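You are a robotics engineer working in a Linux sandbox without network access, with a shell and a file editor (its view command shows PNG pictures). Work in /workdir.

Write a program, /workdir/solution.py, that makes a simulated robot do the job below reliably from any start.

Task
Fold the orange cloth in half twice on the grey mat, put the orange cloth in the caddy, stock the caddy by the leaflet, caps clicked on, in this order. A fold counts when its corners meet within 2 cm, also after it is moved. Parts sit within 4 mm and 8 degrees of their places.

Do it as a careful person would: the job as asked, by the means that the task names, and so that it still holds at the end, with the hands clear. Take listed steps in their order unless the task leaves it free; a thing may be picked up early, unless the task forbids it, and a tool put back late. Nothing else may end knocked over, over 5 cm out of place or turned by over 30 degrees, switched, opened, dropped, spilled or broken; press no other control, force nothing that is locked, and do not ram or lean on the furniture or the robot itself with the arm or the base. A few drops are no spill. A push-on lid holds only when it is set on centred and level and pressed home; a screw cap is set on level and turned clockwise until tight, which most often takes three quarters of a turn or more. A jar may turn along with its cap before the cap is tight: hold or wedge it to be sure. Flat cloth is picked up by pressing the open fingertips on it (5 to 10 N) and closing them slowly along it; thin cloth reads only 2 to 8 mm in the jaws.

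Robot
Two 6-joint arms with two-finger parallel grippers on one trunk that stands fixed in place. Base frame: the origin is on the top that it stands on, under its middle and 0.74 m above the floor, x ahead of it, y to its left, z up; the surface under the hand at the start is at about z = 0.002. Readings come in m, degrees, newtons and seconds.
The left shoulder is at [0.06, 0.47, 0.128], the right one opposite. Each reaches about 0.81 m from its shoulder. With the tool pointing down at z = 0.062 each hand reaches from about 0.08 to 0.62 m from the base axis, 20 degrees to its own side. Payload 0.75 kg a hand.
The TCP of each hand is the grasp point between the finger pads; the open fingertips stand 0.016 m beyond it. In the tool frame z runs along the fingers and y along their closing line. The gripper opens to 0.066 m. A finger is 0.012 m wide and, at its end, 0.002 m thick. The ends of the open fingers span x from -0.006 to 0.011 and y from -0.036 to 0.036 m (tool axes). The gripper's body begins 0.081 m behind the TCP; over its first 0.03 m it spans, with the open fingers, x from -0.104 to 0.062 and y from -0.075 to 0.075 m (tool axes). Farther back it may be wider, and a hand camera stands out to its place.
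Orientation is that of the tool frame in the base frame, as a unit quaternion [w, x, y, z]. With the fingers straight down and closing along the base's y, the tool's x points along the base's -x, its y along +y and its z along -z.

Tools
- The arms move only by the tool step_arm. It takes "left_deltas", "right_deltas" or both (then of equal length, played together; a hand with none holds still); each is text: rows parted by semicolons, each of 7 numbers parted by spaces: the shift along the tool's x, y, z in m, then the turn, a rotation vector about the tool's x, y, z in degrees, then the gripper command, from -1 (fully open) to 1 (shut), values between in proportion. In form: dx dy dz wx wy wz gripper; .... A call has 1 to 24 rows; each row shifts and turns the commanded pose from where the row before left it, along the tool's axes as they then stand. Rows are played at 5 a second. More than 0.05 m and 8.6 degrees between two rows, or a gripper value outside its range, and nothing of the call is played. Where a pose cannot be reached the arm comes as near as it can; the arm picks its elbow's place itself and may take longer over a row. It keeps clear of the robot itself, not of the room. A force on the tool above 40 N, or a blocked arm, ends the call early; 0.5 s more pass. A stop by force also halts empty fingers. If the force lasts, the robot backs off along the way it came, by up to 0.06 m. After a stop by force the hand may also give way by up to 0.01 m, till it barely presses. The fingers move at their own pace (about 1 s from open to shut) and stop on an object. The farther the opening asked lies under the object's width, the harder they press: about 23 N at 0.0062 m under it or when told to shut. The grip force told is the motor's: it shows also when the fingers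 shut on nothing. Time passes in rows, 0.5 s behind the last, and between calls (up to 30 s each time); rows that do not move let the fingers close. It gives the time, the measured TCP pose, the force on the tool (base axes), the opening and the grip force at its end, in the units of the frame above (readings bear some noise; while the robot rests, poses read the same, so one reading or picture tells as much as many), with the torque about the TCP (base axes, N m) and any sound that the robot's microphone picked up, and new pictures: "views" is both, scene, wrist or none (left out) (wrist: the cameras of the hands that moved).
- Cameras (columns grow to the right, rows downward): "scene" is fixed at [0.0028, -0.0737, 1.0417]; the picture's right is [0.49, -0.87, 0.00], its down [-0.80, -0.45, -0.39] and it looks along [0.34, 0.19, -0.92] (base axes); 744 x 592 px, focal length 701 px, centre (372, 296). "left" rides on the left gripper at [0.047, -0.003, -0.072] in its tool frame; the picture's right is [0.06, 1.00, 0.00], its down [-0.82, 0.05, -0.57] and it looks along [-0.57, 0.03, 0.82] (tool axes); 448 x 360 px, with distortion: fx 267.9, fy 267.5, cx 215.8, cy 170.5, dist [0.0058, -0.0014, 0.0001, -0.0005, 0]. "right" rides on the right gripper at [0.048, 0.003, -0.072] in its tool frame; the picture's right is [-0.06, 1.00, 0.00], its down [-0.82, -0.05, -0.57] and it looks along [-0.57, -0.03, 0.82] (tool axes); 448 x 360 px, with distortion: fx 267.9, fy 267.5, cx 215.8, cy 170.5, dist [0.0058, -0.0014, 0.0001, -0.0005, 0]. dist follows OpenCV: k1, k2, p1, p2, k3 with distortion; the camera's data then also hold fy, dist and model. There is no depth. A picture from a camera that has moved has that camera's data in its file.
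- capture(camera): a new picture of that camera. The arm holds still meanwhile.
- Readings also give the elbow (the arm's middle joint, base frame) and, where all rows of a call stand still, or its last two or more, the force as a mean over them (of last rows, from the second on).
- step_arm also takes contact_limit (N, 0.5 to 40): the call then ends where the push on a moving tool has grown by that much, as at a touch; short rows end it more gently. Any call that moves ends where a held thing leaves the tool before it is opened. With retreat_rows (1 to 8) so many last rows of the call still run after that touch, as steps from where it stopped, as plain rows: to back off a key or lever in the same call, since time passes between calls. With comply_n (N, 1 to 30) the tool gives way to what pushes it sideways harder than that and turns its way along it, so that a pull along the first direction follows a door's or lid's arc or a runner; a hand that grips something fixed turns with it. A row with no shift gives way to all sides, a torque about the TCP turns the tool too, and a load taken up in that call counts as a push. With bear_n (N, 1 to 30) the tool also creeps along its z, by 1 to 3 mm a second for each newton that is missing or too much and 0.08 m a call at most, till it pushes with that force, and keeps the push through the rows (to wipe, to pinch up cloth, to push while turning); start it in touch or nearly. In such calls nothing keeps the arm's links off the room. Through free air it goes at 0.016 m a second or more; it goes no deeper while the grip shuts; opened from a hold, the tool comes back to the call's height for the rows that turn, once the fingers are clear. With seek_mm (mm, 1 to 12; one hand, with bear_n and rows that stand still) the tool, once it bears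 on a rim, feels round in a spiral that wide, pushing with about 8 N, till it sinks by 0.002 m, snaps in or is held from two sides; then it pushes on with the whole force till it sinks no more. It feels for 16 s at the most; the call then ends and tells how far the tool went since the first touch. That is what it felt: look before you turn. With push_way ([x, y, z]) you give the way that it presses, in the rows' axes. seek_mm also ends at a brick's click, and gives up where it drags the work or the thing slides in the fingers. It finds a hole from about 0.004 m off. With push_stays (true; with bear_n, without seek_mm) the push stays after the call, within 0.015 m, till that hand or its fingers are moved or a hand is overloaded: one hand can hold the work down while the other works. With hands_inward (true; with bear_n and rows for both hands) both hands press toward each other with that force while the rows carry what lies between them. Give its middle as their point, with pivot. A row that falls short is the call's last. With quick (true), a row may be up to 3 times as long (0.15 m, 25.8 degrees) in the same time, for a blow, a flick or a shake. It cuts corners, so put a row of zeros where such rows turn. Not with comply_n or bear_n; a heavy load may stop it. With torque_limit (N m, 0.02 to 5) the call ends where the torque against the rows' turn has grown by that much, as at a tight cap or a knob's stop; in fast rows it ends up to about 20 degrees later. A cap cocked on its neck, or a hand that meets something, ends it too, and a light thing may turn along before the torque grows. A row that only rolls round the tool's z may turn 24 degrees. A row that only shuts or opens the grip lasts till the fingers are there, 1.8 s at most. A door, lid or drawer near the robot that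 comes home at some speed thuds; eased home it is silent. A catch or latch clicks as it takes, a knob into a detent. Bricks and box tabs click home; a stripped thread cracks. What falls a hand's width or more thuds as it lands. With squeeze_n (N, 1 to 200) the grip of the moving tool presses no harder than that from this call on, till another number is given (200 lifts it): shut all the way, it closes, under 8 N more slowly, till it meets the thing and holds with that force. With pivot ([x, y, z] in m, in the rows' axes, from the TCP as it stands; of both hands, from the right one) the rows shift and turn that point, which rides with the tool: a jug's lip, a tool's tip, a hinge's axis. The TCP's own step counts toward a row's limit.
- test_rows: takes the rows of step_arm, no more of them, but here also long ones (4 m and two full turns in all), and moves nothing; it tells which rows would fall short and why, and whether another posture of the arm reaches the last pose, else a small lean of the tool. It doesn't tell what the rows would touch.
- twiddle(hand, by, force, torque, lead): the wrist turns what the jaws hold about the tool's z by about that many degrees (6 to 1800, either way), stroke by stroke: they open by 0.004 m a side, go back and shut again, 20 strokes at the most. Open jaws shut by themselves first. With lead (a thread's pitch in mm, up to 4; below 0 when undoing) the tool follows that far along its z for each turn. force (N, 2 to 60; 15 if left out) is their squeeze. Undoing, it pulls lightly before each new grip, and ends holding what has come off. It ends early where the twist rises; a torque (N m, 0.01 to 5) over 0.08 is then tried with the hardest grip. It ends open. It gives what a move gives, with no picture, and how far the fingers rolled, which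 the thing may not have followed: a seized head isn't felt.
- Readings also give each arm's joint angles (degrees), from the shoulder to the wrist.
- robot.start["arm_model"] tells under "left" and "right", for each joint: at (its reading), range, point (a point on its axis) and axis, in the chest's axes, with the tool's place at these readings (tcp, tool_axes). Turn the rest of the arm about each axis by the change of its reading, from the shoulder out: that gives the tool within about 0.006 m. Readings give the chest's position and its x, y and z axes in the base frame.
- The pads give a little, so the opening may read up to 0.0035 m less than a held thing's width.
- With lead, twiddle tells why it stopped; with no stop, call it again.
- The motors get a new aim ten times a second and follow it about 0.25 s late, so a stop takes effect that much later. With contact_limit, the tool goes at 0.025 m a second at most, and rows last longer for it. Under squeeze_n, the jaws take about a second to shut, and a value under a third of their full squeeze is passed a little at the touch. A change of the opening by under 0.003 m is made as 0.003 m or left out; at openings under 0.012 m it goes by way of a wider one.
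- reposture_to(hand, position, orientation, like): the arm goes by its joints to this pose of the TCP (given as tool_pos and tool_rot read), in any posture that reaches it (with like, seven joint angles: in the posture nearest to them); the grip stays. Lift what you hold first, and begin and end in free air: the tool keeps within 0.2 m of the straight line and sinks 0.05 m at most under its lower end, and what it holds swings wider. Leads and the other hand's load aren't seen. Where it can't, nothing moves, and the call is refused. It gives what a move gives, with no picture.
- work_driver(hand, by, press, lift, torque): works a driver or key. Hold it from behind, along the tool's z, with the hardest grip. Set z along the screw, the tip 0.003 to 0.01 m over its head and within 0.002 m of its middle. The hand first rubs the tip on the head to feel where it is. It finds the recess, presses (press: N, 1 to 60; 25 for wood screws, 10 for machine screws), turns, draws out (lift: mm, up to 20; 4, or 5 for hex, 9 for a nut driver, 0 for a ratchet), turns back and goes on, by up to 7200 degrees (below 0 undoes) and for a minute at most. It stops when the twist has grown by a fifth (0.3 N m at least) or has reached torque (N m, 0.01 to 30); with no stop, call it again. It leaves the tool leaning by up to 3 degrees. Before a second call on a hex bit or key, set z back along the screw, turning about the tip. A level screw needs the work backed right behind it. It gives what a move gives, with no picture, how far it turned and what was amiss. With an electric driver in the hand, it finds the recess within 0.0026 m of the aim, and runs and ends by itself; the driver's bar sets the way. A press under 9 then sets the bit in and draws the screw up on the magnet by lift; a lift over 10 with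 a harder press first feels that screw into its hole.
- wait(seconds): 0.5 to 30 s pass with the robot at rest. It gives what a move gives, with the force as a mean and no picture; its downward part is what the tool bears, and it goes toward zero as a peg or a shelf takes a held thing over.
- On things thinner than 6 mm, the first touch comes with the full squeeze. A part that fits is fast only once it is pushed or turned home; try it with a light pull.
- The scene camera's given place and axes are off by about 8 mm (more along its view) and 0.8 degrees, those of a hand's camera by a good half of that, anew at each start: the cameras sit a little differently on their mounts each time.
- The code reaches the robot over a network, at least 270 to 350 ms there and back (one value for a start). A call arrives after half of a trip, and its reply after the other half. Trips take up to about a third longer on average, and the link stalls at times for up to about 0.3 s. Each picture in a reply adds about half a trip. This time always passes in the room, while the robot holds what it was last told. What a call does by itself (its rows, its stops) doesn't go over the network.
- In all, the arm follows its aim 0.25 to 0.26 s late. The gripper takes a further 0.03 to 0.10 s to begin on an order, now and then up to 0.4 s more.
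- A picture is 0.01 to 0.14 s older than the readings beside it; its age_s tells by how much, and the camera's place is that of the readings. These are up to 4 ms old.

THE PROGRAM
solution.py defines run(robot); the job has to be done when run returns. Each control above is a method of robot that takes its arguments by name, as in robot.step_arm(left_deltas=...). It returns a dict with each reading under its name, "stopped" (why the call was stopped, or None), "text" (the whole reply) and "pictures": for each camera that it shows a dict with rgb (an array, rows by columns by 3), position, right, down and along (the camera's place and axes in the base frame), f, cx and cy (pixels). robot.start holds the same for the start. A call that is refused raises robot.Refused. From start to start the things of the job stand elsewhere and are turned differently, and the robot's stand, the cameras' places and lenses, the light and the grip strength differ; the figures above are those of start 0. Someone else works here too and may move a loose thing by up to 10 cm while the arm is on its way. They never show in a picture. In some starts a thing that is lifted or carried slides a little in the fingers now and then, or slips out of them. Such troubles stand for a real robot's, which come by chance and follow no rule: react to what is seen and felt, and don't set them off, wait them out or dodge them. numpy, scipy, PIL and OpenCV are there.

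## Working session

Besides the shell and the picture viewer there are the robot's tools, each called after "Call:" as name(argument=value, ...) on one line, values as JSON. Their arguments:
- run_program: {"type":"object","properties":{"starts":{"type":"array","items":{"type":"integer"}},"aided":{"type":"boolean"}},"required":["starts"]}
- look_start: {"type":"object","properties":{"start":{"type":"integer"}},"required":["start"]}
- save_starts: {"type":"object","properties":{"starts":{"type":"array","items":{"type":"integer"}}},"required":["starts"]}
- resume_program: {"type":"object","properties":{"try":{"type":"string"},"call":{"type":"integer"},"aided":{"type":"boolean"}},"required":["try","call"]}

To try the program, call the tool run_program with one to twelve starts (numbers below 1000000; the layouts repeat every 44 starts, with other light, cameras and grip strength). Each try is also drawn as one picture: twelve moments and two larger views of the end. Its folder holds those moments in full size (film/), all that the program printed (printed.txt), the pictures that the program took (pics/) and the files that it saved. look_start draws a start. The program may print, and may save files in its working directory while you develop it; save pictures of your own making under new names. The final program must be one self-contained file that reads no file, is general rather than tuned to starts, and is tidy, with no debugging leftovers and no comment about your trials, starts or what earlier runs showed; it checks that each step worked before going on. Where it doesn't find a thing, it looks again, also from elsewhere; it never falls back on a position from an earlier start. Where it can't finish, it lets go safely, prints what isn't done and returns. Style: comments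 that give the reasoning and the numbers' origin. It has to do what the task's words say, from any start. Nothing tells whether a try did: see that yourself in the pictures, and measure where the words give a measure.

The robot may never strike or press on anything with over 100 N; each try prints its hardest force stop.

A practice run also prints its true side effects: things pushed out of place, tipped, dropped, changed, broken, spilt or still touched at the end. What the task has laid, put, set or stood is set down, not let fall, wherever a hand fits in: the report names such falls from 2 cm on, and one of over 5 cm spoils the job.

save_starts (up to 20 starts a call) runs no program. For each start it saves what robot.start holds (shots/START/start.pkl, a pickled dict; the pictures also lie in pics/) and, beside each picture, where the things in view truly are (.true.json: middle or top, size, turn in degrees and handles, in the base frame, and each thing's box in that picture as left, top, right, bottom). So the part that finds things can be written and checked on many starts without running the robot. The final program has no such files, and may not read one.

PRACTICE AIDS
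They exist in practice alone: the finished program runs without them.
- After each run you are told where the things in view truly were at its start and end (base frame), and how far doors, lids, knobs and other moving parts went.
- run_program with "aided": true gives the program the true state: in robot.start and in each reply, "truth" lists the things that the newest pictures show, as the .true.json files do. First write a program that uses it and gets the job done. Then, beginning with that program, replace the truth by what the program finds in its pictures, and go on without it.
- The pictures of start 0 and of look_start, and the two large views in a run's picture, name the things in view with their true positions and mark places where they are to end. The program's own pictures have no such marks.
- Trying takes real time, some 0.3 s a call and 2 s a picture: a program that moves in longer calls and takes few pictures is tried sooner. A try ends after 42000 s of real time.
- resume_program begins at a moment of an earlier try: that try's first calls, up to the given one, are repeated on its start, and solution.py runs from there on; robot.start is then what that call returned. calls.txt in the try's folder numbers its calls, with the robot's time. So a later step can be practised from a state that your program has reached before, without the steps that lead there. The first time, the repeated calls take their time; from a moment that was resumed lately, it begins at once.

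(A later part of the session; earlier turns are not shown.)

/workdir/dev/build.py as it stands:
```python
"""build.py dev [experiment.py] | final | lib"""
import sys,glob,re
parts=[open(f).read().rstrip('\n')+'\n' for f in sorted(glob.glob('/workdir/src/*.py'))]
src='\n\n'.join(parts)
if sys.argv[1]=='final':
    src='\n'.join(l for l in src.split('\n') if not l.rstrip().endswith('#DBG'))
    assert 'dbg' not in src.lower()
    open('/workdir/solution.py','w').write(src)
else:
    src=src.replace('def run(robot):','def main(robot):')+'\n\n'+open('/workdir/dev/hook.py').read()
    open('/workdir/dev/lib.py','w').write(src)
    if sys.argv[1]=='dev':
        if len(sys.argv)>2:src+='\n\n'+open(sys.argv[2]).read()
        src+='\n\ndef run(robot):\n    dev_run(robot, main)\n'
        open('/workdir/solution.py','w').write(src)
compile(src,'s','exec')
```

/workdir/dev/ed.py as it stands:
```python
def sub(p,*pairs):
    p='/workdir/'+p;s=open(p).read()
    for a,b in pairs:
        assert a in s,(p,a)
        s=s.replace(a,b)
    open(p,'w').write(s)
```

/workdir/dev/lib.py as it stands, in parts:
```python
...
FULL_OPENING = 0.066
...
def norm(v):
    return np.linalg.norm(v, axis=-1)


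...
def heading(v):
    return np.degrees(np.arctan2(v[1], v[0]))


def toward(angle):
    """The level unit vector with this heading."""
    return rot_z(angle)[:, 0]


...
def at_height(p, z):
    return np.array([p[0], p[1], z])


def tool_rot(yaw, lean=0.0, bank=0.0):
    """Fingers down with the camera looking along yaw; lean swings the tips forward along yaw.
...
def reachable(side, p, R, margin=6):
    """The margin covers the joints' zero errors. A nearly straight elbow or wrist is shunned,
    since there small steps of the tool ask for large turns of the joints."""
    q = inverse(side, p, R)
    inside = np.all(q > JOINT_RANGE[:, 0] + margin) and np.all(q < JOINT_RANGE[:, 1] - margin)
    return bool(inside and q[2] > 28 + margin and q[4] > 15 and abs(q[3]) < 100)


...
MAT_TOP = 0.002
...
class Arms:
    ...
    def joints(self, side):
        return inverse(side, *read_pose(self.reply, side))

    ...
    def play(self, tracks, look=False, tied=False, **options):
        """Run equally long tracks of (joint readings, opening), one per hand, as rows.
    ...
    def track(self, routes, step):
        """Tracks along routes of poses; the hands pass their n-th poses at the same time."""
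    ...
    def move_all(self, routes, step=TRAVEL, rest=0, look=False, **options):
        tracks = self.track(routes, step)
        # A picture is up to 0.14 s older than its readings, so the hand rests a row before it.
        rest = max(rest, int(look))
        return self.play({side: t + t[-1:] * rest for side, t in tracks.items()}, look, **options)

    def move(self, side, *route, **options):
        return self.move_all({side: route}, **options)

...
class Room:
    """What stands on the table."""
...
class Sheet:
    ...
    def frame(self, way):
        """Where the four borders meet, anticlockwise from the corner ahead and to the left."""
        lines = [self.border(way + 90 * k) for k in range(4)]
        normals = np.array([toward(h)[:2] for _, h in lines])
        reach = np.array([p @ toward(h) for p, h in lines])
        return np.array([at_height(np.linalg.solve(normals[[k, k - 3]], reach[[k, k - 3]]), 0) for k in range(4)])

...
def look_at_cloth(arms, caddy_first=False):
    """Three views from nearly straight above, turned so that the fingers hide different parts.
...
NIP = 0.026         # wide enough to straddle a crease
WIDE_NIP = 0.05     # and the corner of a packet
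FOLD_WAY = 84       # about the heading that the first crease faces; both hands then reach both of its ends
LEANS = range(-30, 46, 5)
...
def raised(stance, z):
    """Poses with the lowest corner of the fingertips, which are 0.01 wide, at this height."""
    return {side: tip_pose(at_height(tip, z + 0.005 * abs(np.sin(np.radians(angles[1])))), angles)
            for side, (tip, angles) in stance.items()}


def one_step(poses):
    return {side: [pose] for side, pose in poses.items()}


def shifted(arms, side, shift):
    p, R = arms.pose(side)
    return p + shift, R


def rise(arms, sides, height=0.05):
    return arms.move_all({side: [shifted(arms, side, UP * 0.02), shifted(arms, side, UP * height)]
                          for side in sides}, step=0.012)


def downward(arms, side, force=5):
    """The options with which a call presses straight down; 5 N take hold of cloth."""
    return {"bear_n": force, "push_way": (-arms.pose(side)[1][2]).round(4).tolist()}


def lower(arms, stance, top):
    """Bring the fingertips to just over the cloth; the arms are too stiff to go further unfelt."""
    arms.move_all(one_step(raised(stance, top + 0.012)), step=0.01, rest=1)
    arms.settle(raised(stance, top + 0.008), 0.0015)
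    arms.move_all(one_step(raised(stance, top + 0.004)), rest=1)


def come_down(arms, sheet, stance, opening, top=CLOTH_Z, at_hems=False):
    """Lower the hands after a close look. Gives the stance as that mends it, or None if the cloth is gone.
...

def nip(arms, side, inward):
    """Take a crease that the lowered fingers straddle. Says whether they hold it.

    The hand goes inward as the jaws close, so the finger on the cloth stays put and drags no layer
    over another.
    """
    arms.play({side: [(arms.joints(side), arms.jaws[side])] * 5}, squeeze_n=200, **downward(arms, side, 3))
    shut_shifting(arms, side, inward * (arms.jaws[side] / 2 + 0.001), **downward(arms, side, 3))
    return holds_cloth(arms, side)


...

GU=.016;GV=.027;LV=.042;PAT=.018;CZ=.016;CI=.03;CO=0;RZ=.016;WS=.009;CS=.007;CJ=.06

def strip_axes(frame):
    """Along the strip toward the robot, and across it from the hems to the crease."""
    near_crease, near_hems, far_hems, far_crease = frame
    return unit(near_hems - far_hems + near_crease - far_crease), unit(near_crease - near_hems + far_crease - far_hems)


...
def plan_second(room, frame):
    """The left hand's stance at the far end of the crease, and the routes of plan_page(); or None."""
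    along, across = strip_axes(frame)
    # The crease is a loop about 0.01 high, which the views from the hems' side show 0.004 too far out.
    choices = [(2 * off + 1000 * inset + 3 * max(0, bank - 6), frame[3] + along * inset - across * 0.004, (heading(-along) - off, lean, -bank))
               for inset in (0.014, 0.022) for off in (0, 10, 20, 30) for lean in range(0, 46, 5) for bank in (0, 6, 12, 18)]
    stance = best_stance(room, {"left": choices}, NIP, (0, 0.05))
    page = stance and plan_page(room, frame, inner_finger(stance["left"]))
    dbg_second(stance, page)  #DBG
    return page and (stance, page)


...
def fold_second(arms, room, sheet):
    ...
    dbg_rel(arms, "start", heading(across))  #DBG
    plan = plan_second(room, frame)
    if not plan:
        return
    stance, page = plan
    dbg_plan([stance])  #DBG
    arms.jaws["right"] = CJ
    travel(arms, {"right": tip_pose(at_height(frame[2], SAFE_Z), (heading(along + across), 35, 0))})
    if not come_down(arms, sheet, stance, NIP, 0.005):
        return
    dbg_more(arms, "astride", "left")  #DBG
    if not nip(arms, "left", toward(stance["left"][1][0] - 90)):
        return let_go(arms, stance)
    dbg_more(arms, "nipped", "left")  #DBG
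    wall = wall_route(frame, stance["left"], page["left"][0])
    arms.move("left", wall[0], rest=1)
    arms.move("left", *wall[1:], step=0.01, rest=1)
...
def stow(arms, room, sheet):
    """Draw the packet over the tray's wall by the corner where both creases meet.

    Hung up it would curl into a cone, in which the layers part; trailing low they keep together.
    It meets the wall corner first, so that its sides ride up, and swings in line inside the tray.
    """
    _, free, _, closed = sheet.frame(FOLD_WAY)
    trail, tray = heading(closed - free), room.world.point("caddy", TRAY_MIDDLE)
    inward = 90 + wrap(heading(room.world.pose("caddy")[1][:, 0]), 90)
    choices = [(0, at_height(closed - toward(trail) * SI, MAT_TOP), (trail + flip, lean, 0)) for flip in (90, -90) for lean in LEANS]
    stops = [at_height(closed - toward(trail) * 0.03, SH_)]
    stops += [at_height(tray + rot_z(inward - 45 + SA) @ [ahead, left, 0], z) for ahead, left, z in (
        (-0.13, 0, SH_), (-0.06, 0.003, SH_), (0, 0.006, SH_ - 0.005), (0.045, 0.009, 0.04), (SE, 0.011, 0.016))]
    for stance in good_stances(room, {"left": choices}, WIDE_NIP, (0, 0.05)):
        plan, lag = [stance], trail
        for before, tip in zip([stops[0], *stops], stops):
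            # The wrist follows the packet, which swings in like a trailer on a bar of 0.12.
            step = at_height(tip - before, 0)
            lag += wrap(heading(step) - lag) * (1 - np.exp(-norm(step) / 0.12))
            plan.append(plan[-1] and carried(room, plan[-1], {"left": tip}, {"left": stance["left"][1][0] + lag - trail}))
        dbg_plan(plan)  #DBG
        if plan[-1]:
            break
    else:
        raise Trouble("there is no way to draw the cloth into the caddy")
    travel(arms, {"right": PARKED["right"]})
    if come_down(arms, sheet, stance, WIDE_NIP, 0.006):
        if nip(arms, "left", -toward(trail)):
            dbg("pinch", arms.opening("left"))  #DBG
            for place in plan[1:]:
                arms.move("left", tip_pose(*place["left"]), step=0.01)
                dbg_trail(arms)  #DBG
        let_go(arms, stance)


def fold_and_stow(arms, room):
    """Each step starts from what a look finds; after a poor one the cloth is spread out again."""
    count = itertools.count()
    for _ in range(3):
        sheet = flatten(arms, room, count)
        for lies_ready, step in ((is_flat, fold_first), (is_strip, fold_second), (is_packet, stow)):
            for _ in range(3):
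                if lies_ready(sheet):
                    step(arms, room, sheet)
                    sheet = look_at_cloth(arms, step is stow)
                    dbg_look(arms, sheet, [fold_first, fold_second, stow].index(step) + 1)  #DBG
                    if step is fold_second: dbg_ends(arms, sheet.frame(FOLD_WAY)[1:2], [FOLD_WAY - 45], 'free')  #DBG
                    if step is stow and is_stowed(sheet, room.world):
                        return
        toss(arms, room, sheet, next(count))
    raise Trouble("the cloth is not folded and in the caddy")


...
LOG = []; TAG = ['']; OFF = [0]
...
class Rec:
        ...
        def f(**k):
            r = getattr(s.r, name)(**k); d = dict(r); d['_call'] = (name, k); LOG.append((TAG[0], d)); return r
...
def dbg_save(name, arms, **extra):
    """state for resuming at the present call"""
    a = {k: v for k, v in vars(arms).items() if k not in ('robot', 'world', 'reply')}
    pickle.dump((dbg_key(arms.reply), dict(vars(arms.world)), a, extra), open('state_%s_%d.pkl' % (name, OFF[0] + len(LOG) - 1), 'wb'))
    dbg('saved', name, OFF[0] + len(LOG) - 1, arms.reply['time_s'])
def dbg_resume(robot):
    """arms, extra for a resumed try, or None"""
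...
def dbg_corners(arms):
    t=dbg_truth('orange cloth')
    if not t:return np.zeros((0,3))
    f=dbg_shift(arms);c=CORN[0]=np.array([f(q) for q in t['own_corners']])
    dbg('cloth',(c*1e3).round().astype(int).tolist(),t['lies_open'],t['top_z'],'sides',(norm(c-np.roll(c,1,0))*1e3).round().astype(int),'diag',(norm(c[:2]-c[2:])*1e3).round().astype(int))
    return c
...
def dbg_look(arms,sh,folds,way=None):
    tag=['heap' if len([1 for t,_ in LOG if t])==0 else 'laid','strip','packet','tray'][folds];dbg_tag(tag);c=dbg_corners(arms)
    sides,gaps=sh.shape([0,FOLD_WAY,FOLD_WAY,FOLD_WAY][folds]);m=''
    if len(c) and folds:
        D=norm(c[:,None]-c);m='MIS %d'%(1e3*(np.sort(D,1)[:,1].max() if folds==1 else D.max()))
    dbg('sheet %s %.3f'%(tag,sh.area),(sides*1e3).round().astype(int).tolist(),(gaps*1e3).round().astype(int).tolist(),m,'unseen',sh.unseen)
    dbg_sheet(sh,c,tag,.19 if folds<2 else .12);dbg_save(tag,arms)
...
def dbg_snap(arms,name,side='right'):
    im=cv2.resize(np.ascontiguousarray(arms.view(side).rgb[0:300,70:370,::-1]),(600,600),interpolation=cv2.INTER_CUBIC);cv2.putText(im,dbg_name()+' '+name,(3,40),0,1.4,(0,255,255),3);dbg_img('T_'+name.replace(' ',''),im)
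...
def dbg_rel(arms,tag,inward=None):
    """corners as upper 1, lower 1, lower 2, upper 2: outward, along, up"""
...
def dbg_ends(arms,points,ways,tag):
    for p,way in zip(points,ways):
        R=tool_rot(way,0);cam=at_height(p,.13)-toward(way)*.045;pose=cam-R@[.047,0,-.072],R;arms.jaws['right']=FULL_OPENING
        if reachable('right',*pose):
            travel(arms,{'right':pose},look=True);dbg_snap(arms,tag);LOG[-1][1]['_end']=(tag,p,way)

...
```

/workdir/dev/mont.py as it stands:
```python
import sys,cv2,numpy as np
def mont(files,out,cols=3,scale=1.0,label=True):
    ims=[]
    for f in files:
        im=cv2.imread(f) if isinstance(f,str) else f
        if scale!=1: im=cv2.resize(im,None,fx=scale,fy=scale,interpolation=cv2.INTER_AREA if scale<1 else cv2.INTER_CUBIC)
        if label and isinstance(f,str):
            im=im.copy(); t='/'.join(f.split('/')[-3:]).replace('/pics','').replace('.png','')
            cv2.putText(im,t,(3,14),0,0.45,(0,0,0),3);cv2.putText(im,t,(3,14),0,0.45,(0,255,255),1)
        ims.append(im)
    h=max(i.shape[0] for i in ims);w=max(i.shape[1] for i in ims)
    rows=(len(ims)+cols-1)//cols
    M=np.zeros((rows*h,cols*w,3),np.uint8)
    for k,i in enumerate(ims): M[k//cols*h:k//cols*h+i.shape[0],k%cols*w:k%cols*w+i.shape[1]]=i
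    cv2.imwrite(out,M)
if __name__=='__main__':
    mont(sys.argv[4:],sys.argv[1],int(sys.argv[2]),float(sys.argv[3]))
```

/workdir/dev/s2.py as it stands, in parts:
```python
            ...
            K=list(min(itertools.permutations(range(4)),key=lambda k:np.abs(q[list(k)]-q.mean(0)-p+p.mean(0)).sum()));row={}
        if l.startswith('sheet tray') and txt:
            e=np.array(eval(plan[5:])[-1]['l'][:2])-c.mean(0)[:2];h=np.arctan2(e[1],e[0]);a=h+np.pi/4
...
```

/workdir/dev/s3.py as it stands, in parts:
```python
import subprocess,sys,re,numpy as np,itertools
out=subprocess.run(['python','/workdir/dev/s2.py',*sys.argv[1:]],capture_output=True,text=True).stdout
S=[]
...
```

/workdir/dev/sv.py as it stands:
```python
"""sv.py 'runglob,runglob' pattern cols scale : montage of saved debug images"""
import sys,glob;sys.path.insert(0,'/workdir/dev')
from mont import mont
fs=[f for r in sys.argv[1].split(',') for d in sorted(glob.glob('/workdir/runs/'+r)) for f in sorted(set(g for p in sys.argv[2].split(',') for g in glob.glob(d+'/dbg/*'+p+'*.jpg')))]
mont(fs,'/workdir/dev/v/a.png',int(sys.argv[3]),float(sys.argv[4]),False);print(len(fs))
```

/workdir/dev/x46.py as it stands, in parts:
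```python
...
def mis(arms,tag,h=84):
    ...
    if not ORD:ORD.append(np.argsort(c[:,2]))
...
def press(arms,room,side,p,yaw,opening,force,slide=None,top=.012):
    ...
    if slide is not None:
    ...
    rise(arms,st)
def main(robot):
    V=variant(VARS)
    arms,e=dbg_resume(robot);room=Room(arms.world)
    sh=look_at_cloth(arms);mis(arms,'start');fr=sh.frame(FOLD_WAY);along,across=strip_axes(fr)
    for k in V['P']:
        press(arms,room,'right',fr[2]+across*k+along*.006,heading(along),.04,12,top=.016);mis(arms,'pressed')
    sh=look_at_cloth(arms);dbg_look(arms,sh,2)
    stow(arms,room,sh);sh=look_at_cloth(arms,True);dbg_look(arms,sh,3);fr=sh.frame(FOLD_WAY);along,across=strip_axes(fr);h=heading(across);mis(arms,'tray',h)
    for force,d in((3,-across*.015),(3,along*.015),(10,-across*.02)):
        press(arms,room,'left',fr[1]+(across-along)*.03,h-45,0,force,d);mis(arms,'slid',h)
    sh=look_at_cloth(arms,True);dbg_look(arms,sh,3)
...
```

View /workdir/dev/v/a.png

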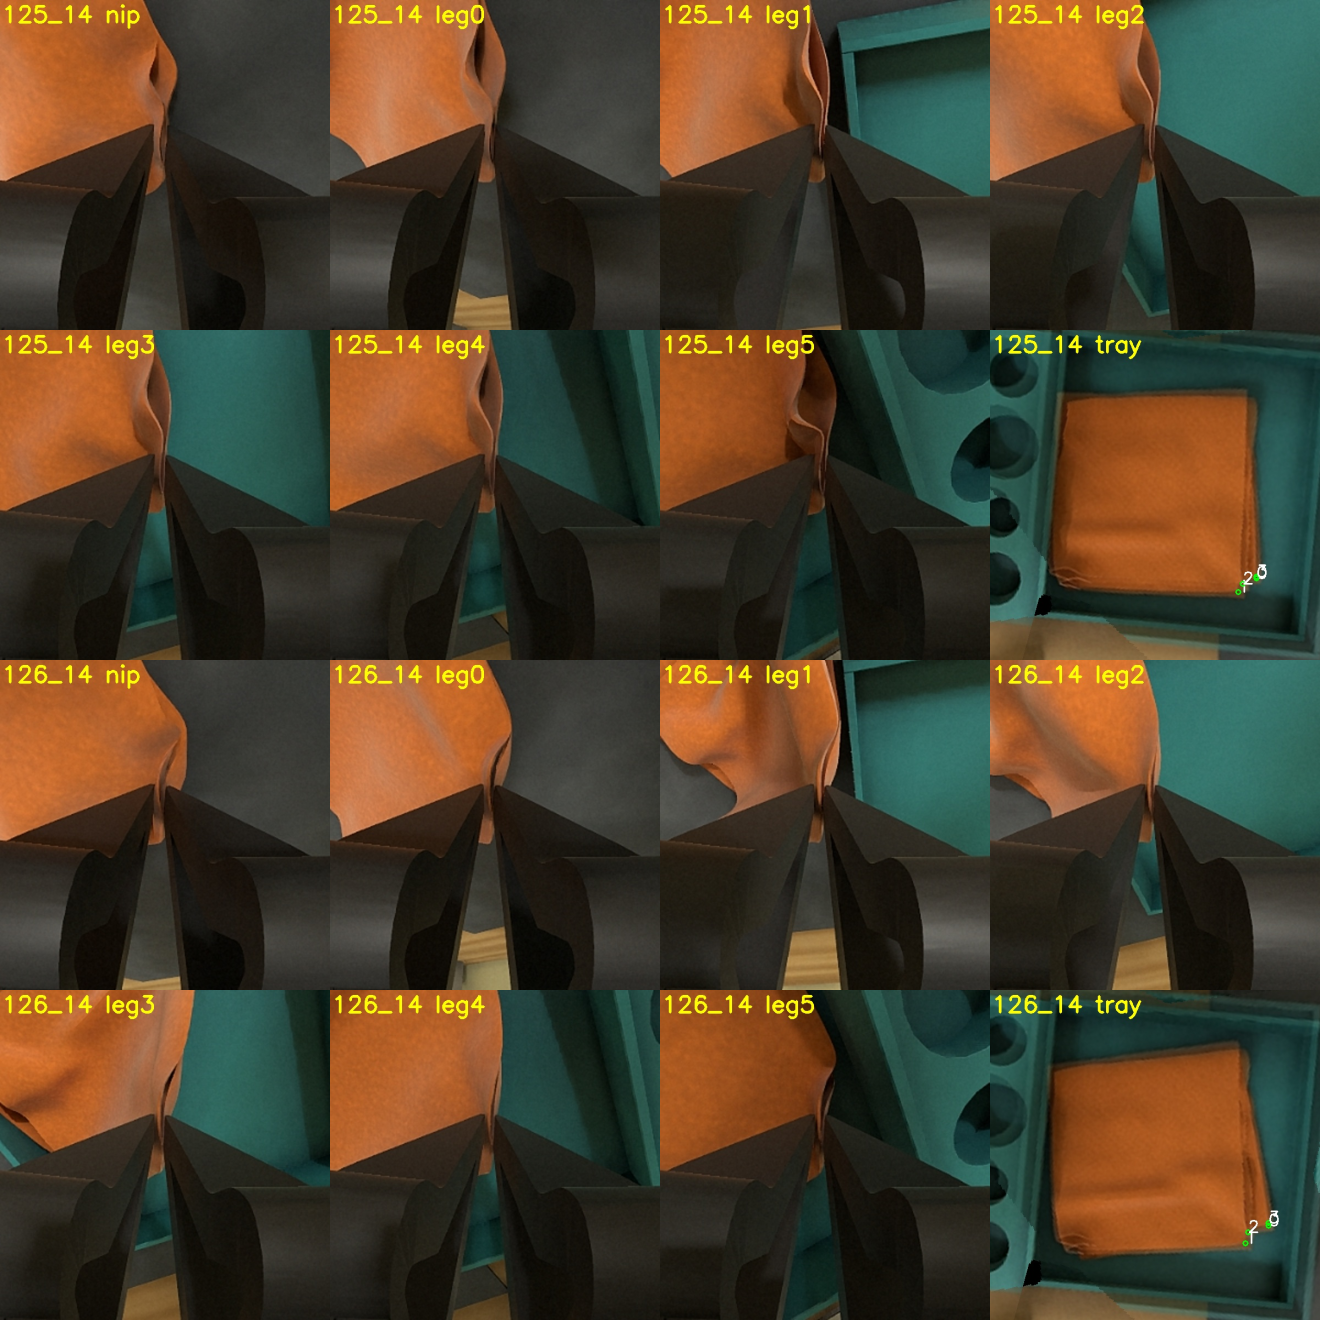

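```bash
cd /workdir && python - <<'E'
s=open('dev/x46.py').read()
s=s[:s.index('def main(')]+'''def main(robot):
    arms,e=dbg_resume(robot);room=Room(arms.world)
    sh=look_at_cloth(arms);mis(arms,'start');fr=sh.frame(FOLD_WAY);along,across=strip_axes(fr);h=heading(across)
    for force,d in((3,along*.008),(3,-across*.008),(1,along*.008),(8,-across*.008)):
        press(arms,room,'right',fr[1]+(across-along)*.026,h-45,0,force,d,top=.008);mis(arms,'slid',h)
    press(arms,room,'right',fr[1]+(across-along)*.008,h-45,0.0,15,top=.008);mis(arms,'pat',h)
    sh=look_at_cloth(arms);dbg_look(arms,sh,2)
'''
open('dev/x48.py','w').write(s)
E
python dev/build.py dev dev/x48.py
```

```text
(no output)
```

Call:
resume_program(try="121_start14", call=133, aided=true)

```text
start 14: the program ran to its end; ended at 478 s after 46 calls; force stops 0; side effects: none; picture: runs/127_start14/film.png
truly, at the start (base frame, m): orange cloth middle [0.43, -0.206, 0.019], its own corners [[0.321, -0.177, 0.003], [0.379, -0.245, 0.003], [0.508, -0.305, 0.003], [0.496, -0.087, 0.004]], 39% lying open; grey mat top [0.375, -0.145, 0.002], turned -90.0 degrees; caddy top [0.391, 0.095, 0.006], turned 175.0 degrees; white spray bottle middle [0.225, 0.374, 0.048], turned 158.0 degrees; red air blower middle [0.207, 0.256, 0.059], turned -168.0 degrees; yellow swab tube middle [0.145, 0.233, 0.039], turned -52.0 degrees; green putty pot middle [0.122, 0.07, 0.022], turned -161.0 degrees; blue bottle cap middle [0.506, 0.376, 0.015], turned -136.0 degrees; black tube cap middle [0.437, 0.395, 0.009], turned -132.0 degrees; green pot lid middle [0.277, 0.302, 0.008], turned -104.0 degrees; teal cleaning caddy middle [0.394, 0.126, 0.018], turned 175.0 degrees; leaflet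 middle [0.644, 0.285, 0.133], turned -90.0 degrees
truly, at the end (base frame, m): orange cloth middle [0.27, -0.132, 0.007], its own corners [[0.206, -0.193, 0.006], [0.193, -0.193, 0.012], [0.2, -0.197, 0.011], [0.206, -0.192, 0.003]], 26% lying open; grey mat top [0.375, -0.145, 0.002], turned -90.0 degrees; caddy top [0.391, 0.095, 0.006], turned 175.0 degrees; white spray bottle middle [0.225, 0.374, 0.048], turned 158.0 degrees; red air blower middle [0.207, 0.256, 0.059], turned -168.0 degrees; yellow swab tube middle [0.145, 0.233, 0.039], turned -52.0 degrees; green putty pot middle [0.122, 0.07, 0.022], turned -161.0 degrees; blue bottle cap middle [0.506, 0.376, 0.015], turned -136.0 degrees; black tube cap middle [0.437, 0.395, 0.009], turned -132.0 degrees; green pot lid middle [0.277, 0.302, 0.008], turned -104.0 degrees; teal cleaning caddy middle [0.394, 0.126, 0.018], turned 175.0 degrees; red data lead middle [0.233, -0.453, 0.002]; blue data lead middle [0.427, -0.453, 0.002]; leaflet middle [0.644, 0.285, 0.133], turned -90.0 degrees; yellow data plug middle [0.306, -0.545, 0.004], turned 90.0 degrees
```

```bash
cd /workdir; grep -h "^pinch\|^sheet\|Error\|Trouble" runs/127*/dbg.txt | cut -c1-240
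```

```text
pinch start MIS 15 [168, 226, 3] [[1, -1, 5], [-7, 5, 8], [-10, -5, 11]]
pinch slid [-1.1  0.3 -0.1]
pinch slid MIS 18 [173, 223, 3] [[0, -1, 4], [-7, -1, 7], [-10, -11, 11]]
pinch slid [-0.3 -3.5  0.1]
pinch slid MIS 14 [173, 222, 3] [[0, 0, 4], [0, 0, 7], [-3, -9, 11]]
pinch slid [-6.8  1.8 -1.4]
pinch slid MIS 17 [173, 222, 3] [[0, 0, 4], [-1, -7, 9], [-5, -13, 10]]
pinch slid [-0.  -1.   0.3]
pinch slid MIS 15 [173, 222, 3] [[1, 0, 3], [5, -6, 8], [1, -12, 10]]
pinch pat MIS 15 [173, 222, 3] [[1, 0, 3], [6, -6, 8], [2, -13, 9]]
sheet packet 0.275 [144, 145, 142, 145] [0, 4, 3, 2] MIS 15 unseen 0
```

```bash
cd /workdir && cat > dev/m1.py <<'E'
import numpy as np
r=np.random.default_rng(0);N=100000
def n(m,s):return np.array(m)+np.array(s)*r.standard_t(8,(N,3))*.87
def P(F=(4,5),G=(4,9),Gs=(3,4),S=(-4,-3),Ss=(3,3.5),z=7.5,zs=2.5):
    L2=n((1,0,3),(2.5,3,1));g=n((*G,2),(*Gs,3));f=n((-S[0]*.6+.5,-S[1]*.6-1,z),(*F,zs));s=n((*S,1),(*Ss,1.5));o=[]
    for ff in(f,f+s):
        c=np.stack([0*L2,L2,ff-g/2,ff+g/2],1);o.append(c[:,:,None]-c[:,None])
    m=lambda k:np.maximum(*[np.linalg.norm(d[...,:k],axis=3).max((1,2)) for d in o])
    return '3D %.1f%%  2D %.1f%%'%(100*(m(3)>20).mean(),100*(m(2)>20).mean())
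print('old stow',P(S=(-9,-4),Ss=(4,6)));print('new stow',P());print('closed F',P(F=(2.5,2.5)));print('G small',P(G=(1,4)));print('both',P(F=(2.5,2.5),G=(1,4)));print('z low',P(z=6.5,zs=1.2));print('all',P(F=(2.5,2.5),G=(1,4),z=6.5,zs=1.2));print('perfect stow',P(S=(0,0),Ss=(1.5,1.5)))
E
python dev/m1.py
```

```text
old stow 3D 31.0%  2D 21.3%
new stow 3D 16.4%  2D 10.1%
closed F 3D 7.0%  2D 3.7%
G small 3D 8.7%  2D 4.8%
both 3D 2.8%  2D 1.2%
z low 3D 13.4%  2D 10.1%
all 3D 1.8%  2D 1.2%
perfect stow 3D 9.0%  2D 5.1%
```

```bash
cd /workdir && for d in runs/11[2-9]_* runs/120_* runs/121_*; do echo "${d#runs/} $(grep -A1 '^rel start' $d/dbg.txt | grep ^theta | cut -c1-24 | tr '\n' ' ') $(grep -A24 '^rel start' $d/dbg.txt | grep "squeeze_n': 20," | sed 's/ e \[.*op/ op/; s/{.*//' | tr '\n' ' ')"; done | cut -c1-200; python dev/sv.py '118*,119*,120*' T_astride,T_nipped,T_wall,T_down 4 .55
```

```text
112_start10 theta [-4, 30, -6] 12/-3   13  361 l n1 [0.4844 0.0056 0.0086] op 0.0022 19.9  
113_start3 theta [-4, 30, -6] 12/-3   14  283 l n1 [0.494  0.0093 0.0098] op 0.0025 20.2  
114_start14 theta [-34, 35, 0] 12/-3   13  366 l n1 [ 0.4781 -0.0978  0.0058] op 0.0022 20.2  
115_start10 theta [-4, 30, -6] 12/-3   12  361 l n1 [0.4855 0.0034 0.0092] op 0.0022 20.2  
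116_start3 theta [-4, 30, -6] 12/-3   14  284 l n1 [0.492  0.0074 0.0087] op 0.0022 19.7  
117_start14 theta [-34, 35, 0] 12/-3   14  367 l n1 [ 0.478  -0.0994  0.0058] op 0.0022 33.0  
118_start10 theta [-4, 30, -6] 12/-3   16  365 l n1 [0.4884 0.0066 0.0089] op 0.0022 20.6  
119_start3 theta [-4, 30, -6] 12/-3   16  285 l n1 [0.4913 0.0058 0.0093] op 0.0025 20.8  
120_start14 theta [-34, 35, 0] 12/-3   16  369 l n1 [ 0.4735 -0.0933  0.0059] op 0.0019 20.1  
121_start0  
121_start1 theta [-3, 30, -6] 12/-3  107  335 l n1 [0.4861 0.0073 0.0071] op 0.0022 20.4  
121_start10 theta [-4, 30, -6] 12/-3  236  698 l n1 [0.4873 0.0086 0.0086] op 0.0022 19.8  
121_start11 theta [-4, 30, -6] 12/-3  143  440 l n1 [0.4795 0.0006 0.0086] op 0.0022 20.5  
121_start14 theta [-14, 35, -6] 12/-  103  310 l n1 [ 0.472  -0.0983  0.0074] op 0.0024 20.3  
121_start16 theta [-4, 40, 0] 12/-33  156  467 l n1 [ 0.4858 -0.0367  0.0108] op 0.002 18.2  
121_start17 theta [-3, 30, -6] 12/-3  184  551 l n1 [0.486  0.0054 0.0093] op 0.0021 20.4  
121_start2 theta [-5, 30, 0] 12/-34  198  610 l n1 [ 0.4865 -0.0112  0.0061] op 0.0022 20.3  
121_start3 theta [-4, 30, -6] 12/-3   97  300 l n1 [0.4856 0.0073 0.0087] op 0.0022 20.1  
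121_start5 theta [-5, 40, 0] 11/-34  110  331 l n1 [ 0.4919 -0.0401  0.0103] op 0.0022 19.4  
121_start6 theta [-4, 30, -6] 12/-3 theta [-5, 25, -6] 11/-3  115  352 l n1 [0.4839 0.0029 0.0091] op 0.0023 25.3  289  842 l n1 [0.4817 0.0046 0.0088] op 0.0023 25.3  
121_start8 theta [-3, 25, -6] 12/-3   92  279 l n1 [0.4836 0.0063 0.0078] op 0.0024 20.2  
12
```

View /workdir/dev/v/a.png

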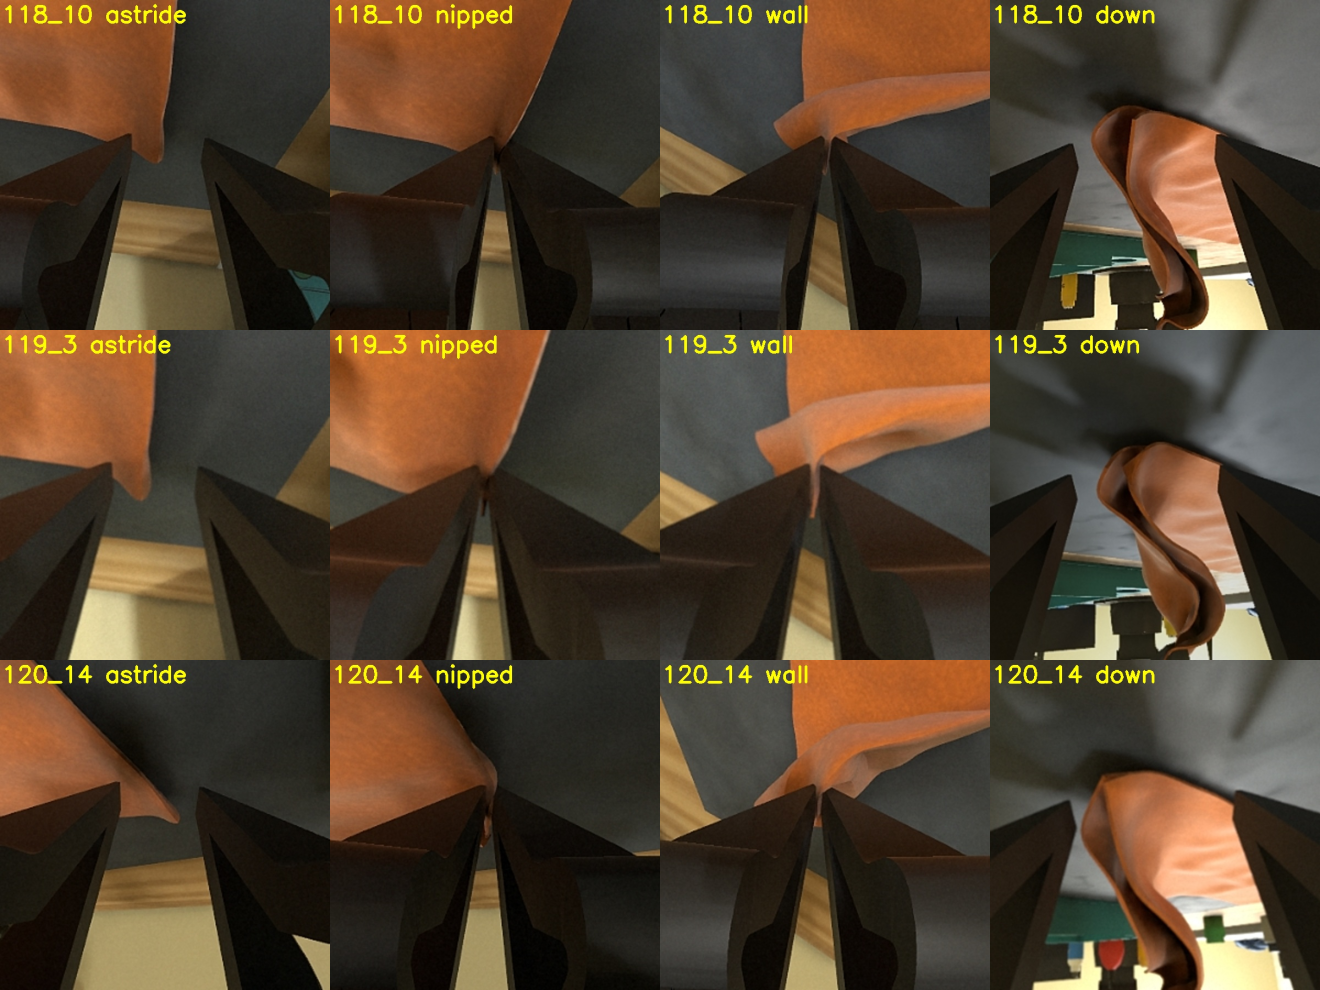

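```bash
cd /workdir && python - <<'E'
import sys;sys.path.insert(0,'dev')
from ed import sub
sub('src/g_fold.py',
('''    choices = [(0, at_height(closed - toward(trail) * SI, MAT_TOP), (trail + flip, lean, 0)) for flip in (90, -90) for lean in LEANS]
''','''    # The inner finger stands on four layers. Banked, the outer one still reaches the mat and takes them all.
    choices = [(0, at_height(closed - toward(trail) * SI, MAT_TOP), (trail + 90 * flip, lean, 9 * flip))
               for flip in (1, -1) for lean in LEANS]
'''),
("SI=.015","SI=.018"),("come_down(arms, sheet, stance, WIDE_NIP, 0.006)","come_down(arms, sheet, stance, WIDE_NIP, 0.009)"),
('if nip(arms, "left", -toward(trail)):','if nip(arms, "left", -toward(trail), 5):'),
("(2 * off + 1000 * inset + 3 * max(0, bank - 6),","(2 * off + 1000 * inset + 2 * abs(bank - 15),"),("for bank in (0, 6, 12, 18)]","for bank in (0, 5, 10, 15)]"),
("come_down(arms, sheet, stance, NIP, 0.005)","come_down(arms, sheet, stance, NIP, 0.007)"),
("GU=.016;GV=.027;LV=.042","GU=.013;GV=.033;LV=.048"),
("if step is fold_second: dbg_ends(arms, sheet.frame(FOLD_WAY)[1:2], [FOLD_WAY - 45], 'free')  #DBG","if step is fold_second: dbg_stroke(arms, room, sheet)  #DBG"))
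sub('src/g_cloth.py',("def nip(arms, side, inward):","def nip(arms, side, inward, force=3):"),("**downward(arms, side, 3))","**downward(arms, side, force))"))
s=open('dev/hook.py').read()
s+='''
def dbg_corner_views(arms,p,h,tag):
    for turn,lean,back,z in((-45,0,.04,.115),(-90,10,.095,.105),(0,10,.095,.105),(-45,10,.095,.105)):
        R=tool_rot(h+turn,lean);pose=at_height(p+toward(h-45)*.012,z)-toward(h+turn)*back-R@[.047,0,-.072],R;arms.jaws['right']=FULL_OPENING
        if reachable('right',*pose):
            arms.move('right',pose,look=True);dbg_snap(arms,tag);LOG[-1][1]['_end']=(tag,p,h,turn,back)
    dbg_corners(arms);dbg_save(tag,arms)
def dbg_stroke(arms,room,sheet):
    if not .2<sheet.area<.32:return
    fr=sheet.frame(FOLD_WAY);along,across=strip_axes(fr);h=heading(across);side='right'
    dbg_corner_views(arms,fr[1],h,'before')
    st={side:(fr[1]+across*.026-along*.032,(h-45,0,0))}
    arms.jaws[side]=0;arms.move_all(one_step(raised(st,.04)));lower(arms,st,.008)
    arms.play({side:[(arms.joints(side),0)]*6},**downward(arms,side,2))
    t=arms.track({side:[shifted(arms,side,along*.007)]},.003)[side];arms.play({side:t+t[-1:]*2},**downward(arms,side,2))
    rise(arms,st);dbg_rel(arms,'stroked');dbg_corner_views(arms,fr[1],h,'after')
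'''
open('dev/hook.py','w').write(s)
sub('dev/s2.py',("        if l.startswith('sheet tray') and txt:","""        if l.startswith('rel stroked') and txt:
            p2=row['stroked'];D=p2-p;txt+=' st %s %s %s'%(f(D[0]).replace(',',' '),'/',f(D[1]).replace(',',' '));p=p2;row={}
        if l.startswith('sheet tray') and txt:"""))
E
python dev/build.py lib; python - <<'E'
import sys;sys.path.insert(0,'/workdir/dev')
from lib import *
for flip in(1,-1):
    y=tool_rot(39+90*flip,10,9*flip)[:,1];print(flip,y[2]*(y@toward(39)))
E
python dev/t10.py "range(20)" 2>&1 | cut -c1-150 | tail -22; python dev/build.py dev dev/x16.py
```

```text
1 -0.15450849718747373
-1 -0.15450849718747373
0 3s 2 84 [[216, 9], [493, -20]] [-6, 30, -15] 11/-34 4/-34 -3/-33 -7/-33 -16/-31 -15/-23 R 39/-3 | L [20, -45] [20, -45] [0, 0] [5, 0] R [-10, -15]
1 3s 2 84 [[216, 44], [493, 15]] [-6, 25, -15] 11/-34 4/-34 -3/-33 -7/-33 -8/-33 -8/-33 R 39/-3 | L [5, -45] [5, -45] [5, -45] [5, -30] R [-20, -15]
2 4s 2 84 [[216, 31], [493, 2]] [-6, 30, -10] 11/-34 4/-34 -3/-33 -7/-33 -8/-33 -8/-33 R 39/-3 | L [5, -45] [5, -45] [10, -15] [10, -15] R [-15, -15]
3 3s 2 84 [[216, 44], [493, 15]] [-6, 20, -15] 11/-34 4/-34 -3/-33 -7/-33 -8/-33 -8/-33 R 39/-3 | L [5, -45] [5, -45] [10, -15] [0, 0] R [-10, -30]
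4 3s 2 84 [[216, 44], [493, 15]] [-6, 20, -15] 11/-34 4/-34 -3/-33 -7/-33 -8/-33 -8/-33 R 39/-3 | L [5, -45] [5, -45] [5, -45] [5, -30] R [-20, -15]
5 3s 2 84 [[216, 9], [493, -20]] [-6, 30, -15] 11/-34 4/-34 -3/-33 -7/-33 -8/-33 -7/-25 R 39/-3 | L [20, -45] [20, -45] [5, -15] [5, -15] R [-10, -15]
6 3s 2 84 [[216, 44], [493, 15]] [-6, 20, -15] 11/-34 4/-34 -3/-33 -7/-33 -8/-33 -8/-33 R 39/-3 | L [5, -45] [5, -45] [5, -30] [15, -15] R [-20, -15]
7 3s 2 84 [[216, 9], [493, -20]] [-6, 30, -15] 11/-34 4/-34 -3/-33 -7/-33 -8/-33 -7/-25 R 39/-3 | L [20, -45] [20, -45] [5, -15] [0, -15] R [-10, -15]
8 3s 2 84 [[216, 44], [493, 15]] [-6, 25, -15] 11/-34 4/-34 -3/-33 -7/-33 -8/-33 -8/-33 R 39/-3 | L [5, -45] [5, -45] [5, -45] [5, -45] R [-20, -15]
9 3s 2 84 [[216, 44], [493, 15]] [-6, 20, -15] 11/-34 4/-34 -3/-33 -7/-33 -8/-33 -8/-33 R 39/-3 | L [5, -45] [5, -45] [5, -30] [15, -15] R [-20, -15]
10 3s 2 84 [[216, 44], [493, 15]] [-6, 20, -15] 11/-34 4/-34 -3/-33 -7/-33 -16/-31 -15/-23 R 39/-3 | L [5, -45] [5, -45] [10, 0] [10, 0] R [-15, -15]
11 3s 2 84 [[216, 44], [493, 15]] [-6, 20, -15] 11/-34 4/-34 -3/-33 -7/-33 -8/-33 -8/-33 R 39/-3 | L [5, -45] [5, -45] [5, -30] [5, -30] R [-20, -15]
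12 3s 2 84 [[216, 44], [493, 15]] [-6, 20, -15] 11/-34 4/-34 -3/-33 -7/-33 -8/-33 -8/-33 R 39/-3 | L [5, -45] [5, -45] [0, -30] [0, -30] R [-20, -15]
13 3s 2 84 [[216, 44], [493, 15]] [-6, 20, -15] 11/-34 4/-34 -3/-33 -7/-33 -8/-33 -8/-33 R 39/-3 | L [5, -45] [5, -45] [5, -45] [5, -45] R [-20, -15]
14 3s 3 84 [[216, -42], [493, -71]] [-6, 30, -15] 11/-34 4/-34 -3/-33 -7/-33 -8/-33 -7/-25 R 39/-3 | L [35, -45] [30, -45] [10, -15] [10, -15] R [-10,
15 3s 2 84 [[216, 44], [493, 15]] [-6, 25, -15] 11/-34 4/-34 -3/-33 -7/-33 -8/-33 -8/-33 R 39/-3 | L [5, -45] [5, -45] [5, -30] [15, -15] R [-20, -15]
16 3s 2 84 [[216, 9], [493, -20]] [-6, 30, -15] 11/-34 4/-34 -3/-33 -7/-33 -8/-33 -7/-25 R 39/-3 | L [20, -45] [20, -45] [5, -15] [0, -15] R [-10, -15
17 3s 2 84 [[216, 44], [493, 15]] [-6, 20, -15] 11/-34 4/-34 -3/-33 -7/-33 -8/-33 -8/-33 R 39/-3 | L [5, -45] [5, -45] [5, -30] [15, -15] R [-20, -15]
18 3s 2 84 [[216, 44], [493, 15]] [-6, 20, -15] 11/-34 4/-34 -3/-33 -7/-33 -8/-33 -8/-33 R 39/-3 | L [5, -45] [5, -45] [5, -45] [5, -45] R [-20, -15]
19 3s 2 84 [[216, 44], [493, 15]] [-6, 20, -15] 11/-34 4/-34 -3/-33 -7/-33 -8/-33 -8/-33 R 39/-3 | L [5, -45] [5, -45] [5, -45] [5, -30] R [-20, -15]
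```

```bash
cd /workdir && ls && wc -l src/*.py && tail -30 solution.py
```

```text
dev
pics
runs
shots
solution.py
src
start0
   171 src/a_kin.py
   475 src/b_view.py
   216 src/c_arm.py
   168 src/d_room.py
   180 src/e_find.py
   170 src/f_sheet.py
   208 src/g_cloth.py
   368 src/g_fold.py
   326 src/h_stock.py
    26 src/i_run.py
  2308 total
    if not MORE[0]:return
    arms.robot.capture(camera='scene');c=np.array(dbg_truth('orange cloth')['own_corners']);d=arms.tip('left')-c.mean(0);h=heading(d)
    c=c[REL['k']] if REL else c;f=(c[:2].mean(0)-c[2:].mean(0))@rot_z(h)
    dbg('pinch h%d m%d f%d,%d'%(h,1e3*norm(c[:,None]-c).max(),f[0]*1e3,f[1]*1e3))

def dbg_corner_views(arms,p,h,tag):
    for turn,lean,back,z in((-45,0,.04,.115),(-90,10,.095,.105),(0,10,.095,.105),(-45,10,.095,.105)):
        R=tool_rot(h+turn,lean);pose=at_height(p+toward(h-45)*.012,z)-toward(h+turn)*back-R@[.047,0,-.072],R;arms.jaws['right']=FULL_OPENING
        if reachable('right',*pose):
            arms.move('right',pose,look=True);dbg_snap(arms,tag);LOG[-1][1]['_end']=(tag,p,h,turn,back)
    dbg_corners(arms);dbg_save(tag,arms)
def dbg_stroke(arms,room,sheet):
    if not .2<sheet.area<.32:return
    fr=sheet.frame(FOLD_WAY);along,across=strip_axes(fr);h=heading(across);side='right'
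    dbg_corner_views(arms,fr[1],h,'before')
    st={side:(fr[1]+across*.026-along*.032,(h-45,0,0))}
    arms.jaws[side]=0;arms.move_all(one_step(raised(st,.04)));lower(arms,st,.008)
    arms.play({side:[(arms.joints(side),0)]*6},**downward(arms,side,2))
    t=arms.track({side:[shifted(arms,side,along*.007)]},.003)[side];arms.play({side:t+t[-1:]*2},**downward(arms,side,2))
    rise(arms,st);dbg_rel(arms,'stroked');dbg_corner_views(arms,fr[1],h,'after')


def main(robot):
    arms=Arms(robot,World());views=survey(arms);room=Room(arms.world);dbg_save('survey',arms)
    note_parts(room,[v for v in views if v.side=='left'][:6],list(PARTS));dbg('found',len(room.feet))
    fold_and_stow(arms,room)


def run(robot):
    dev_run(robot, main)
```

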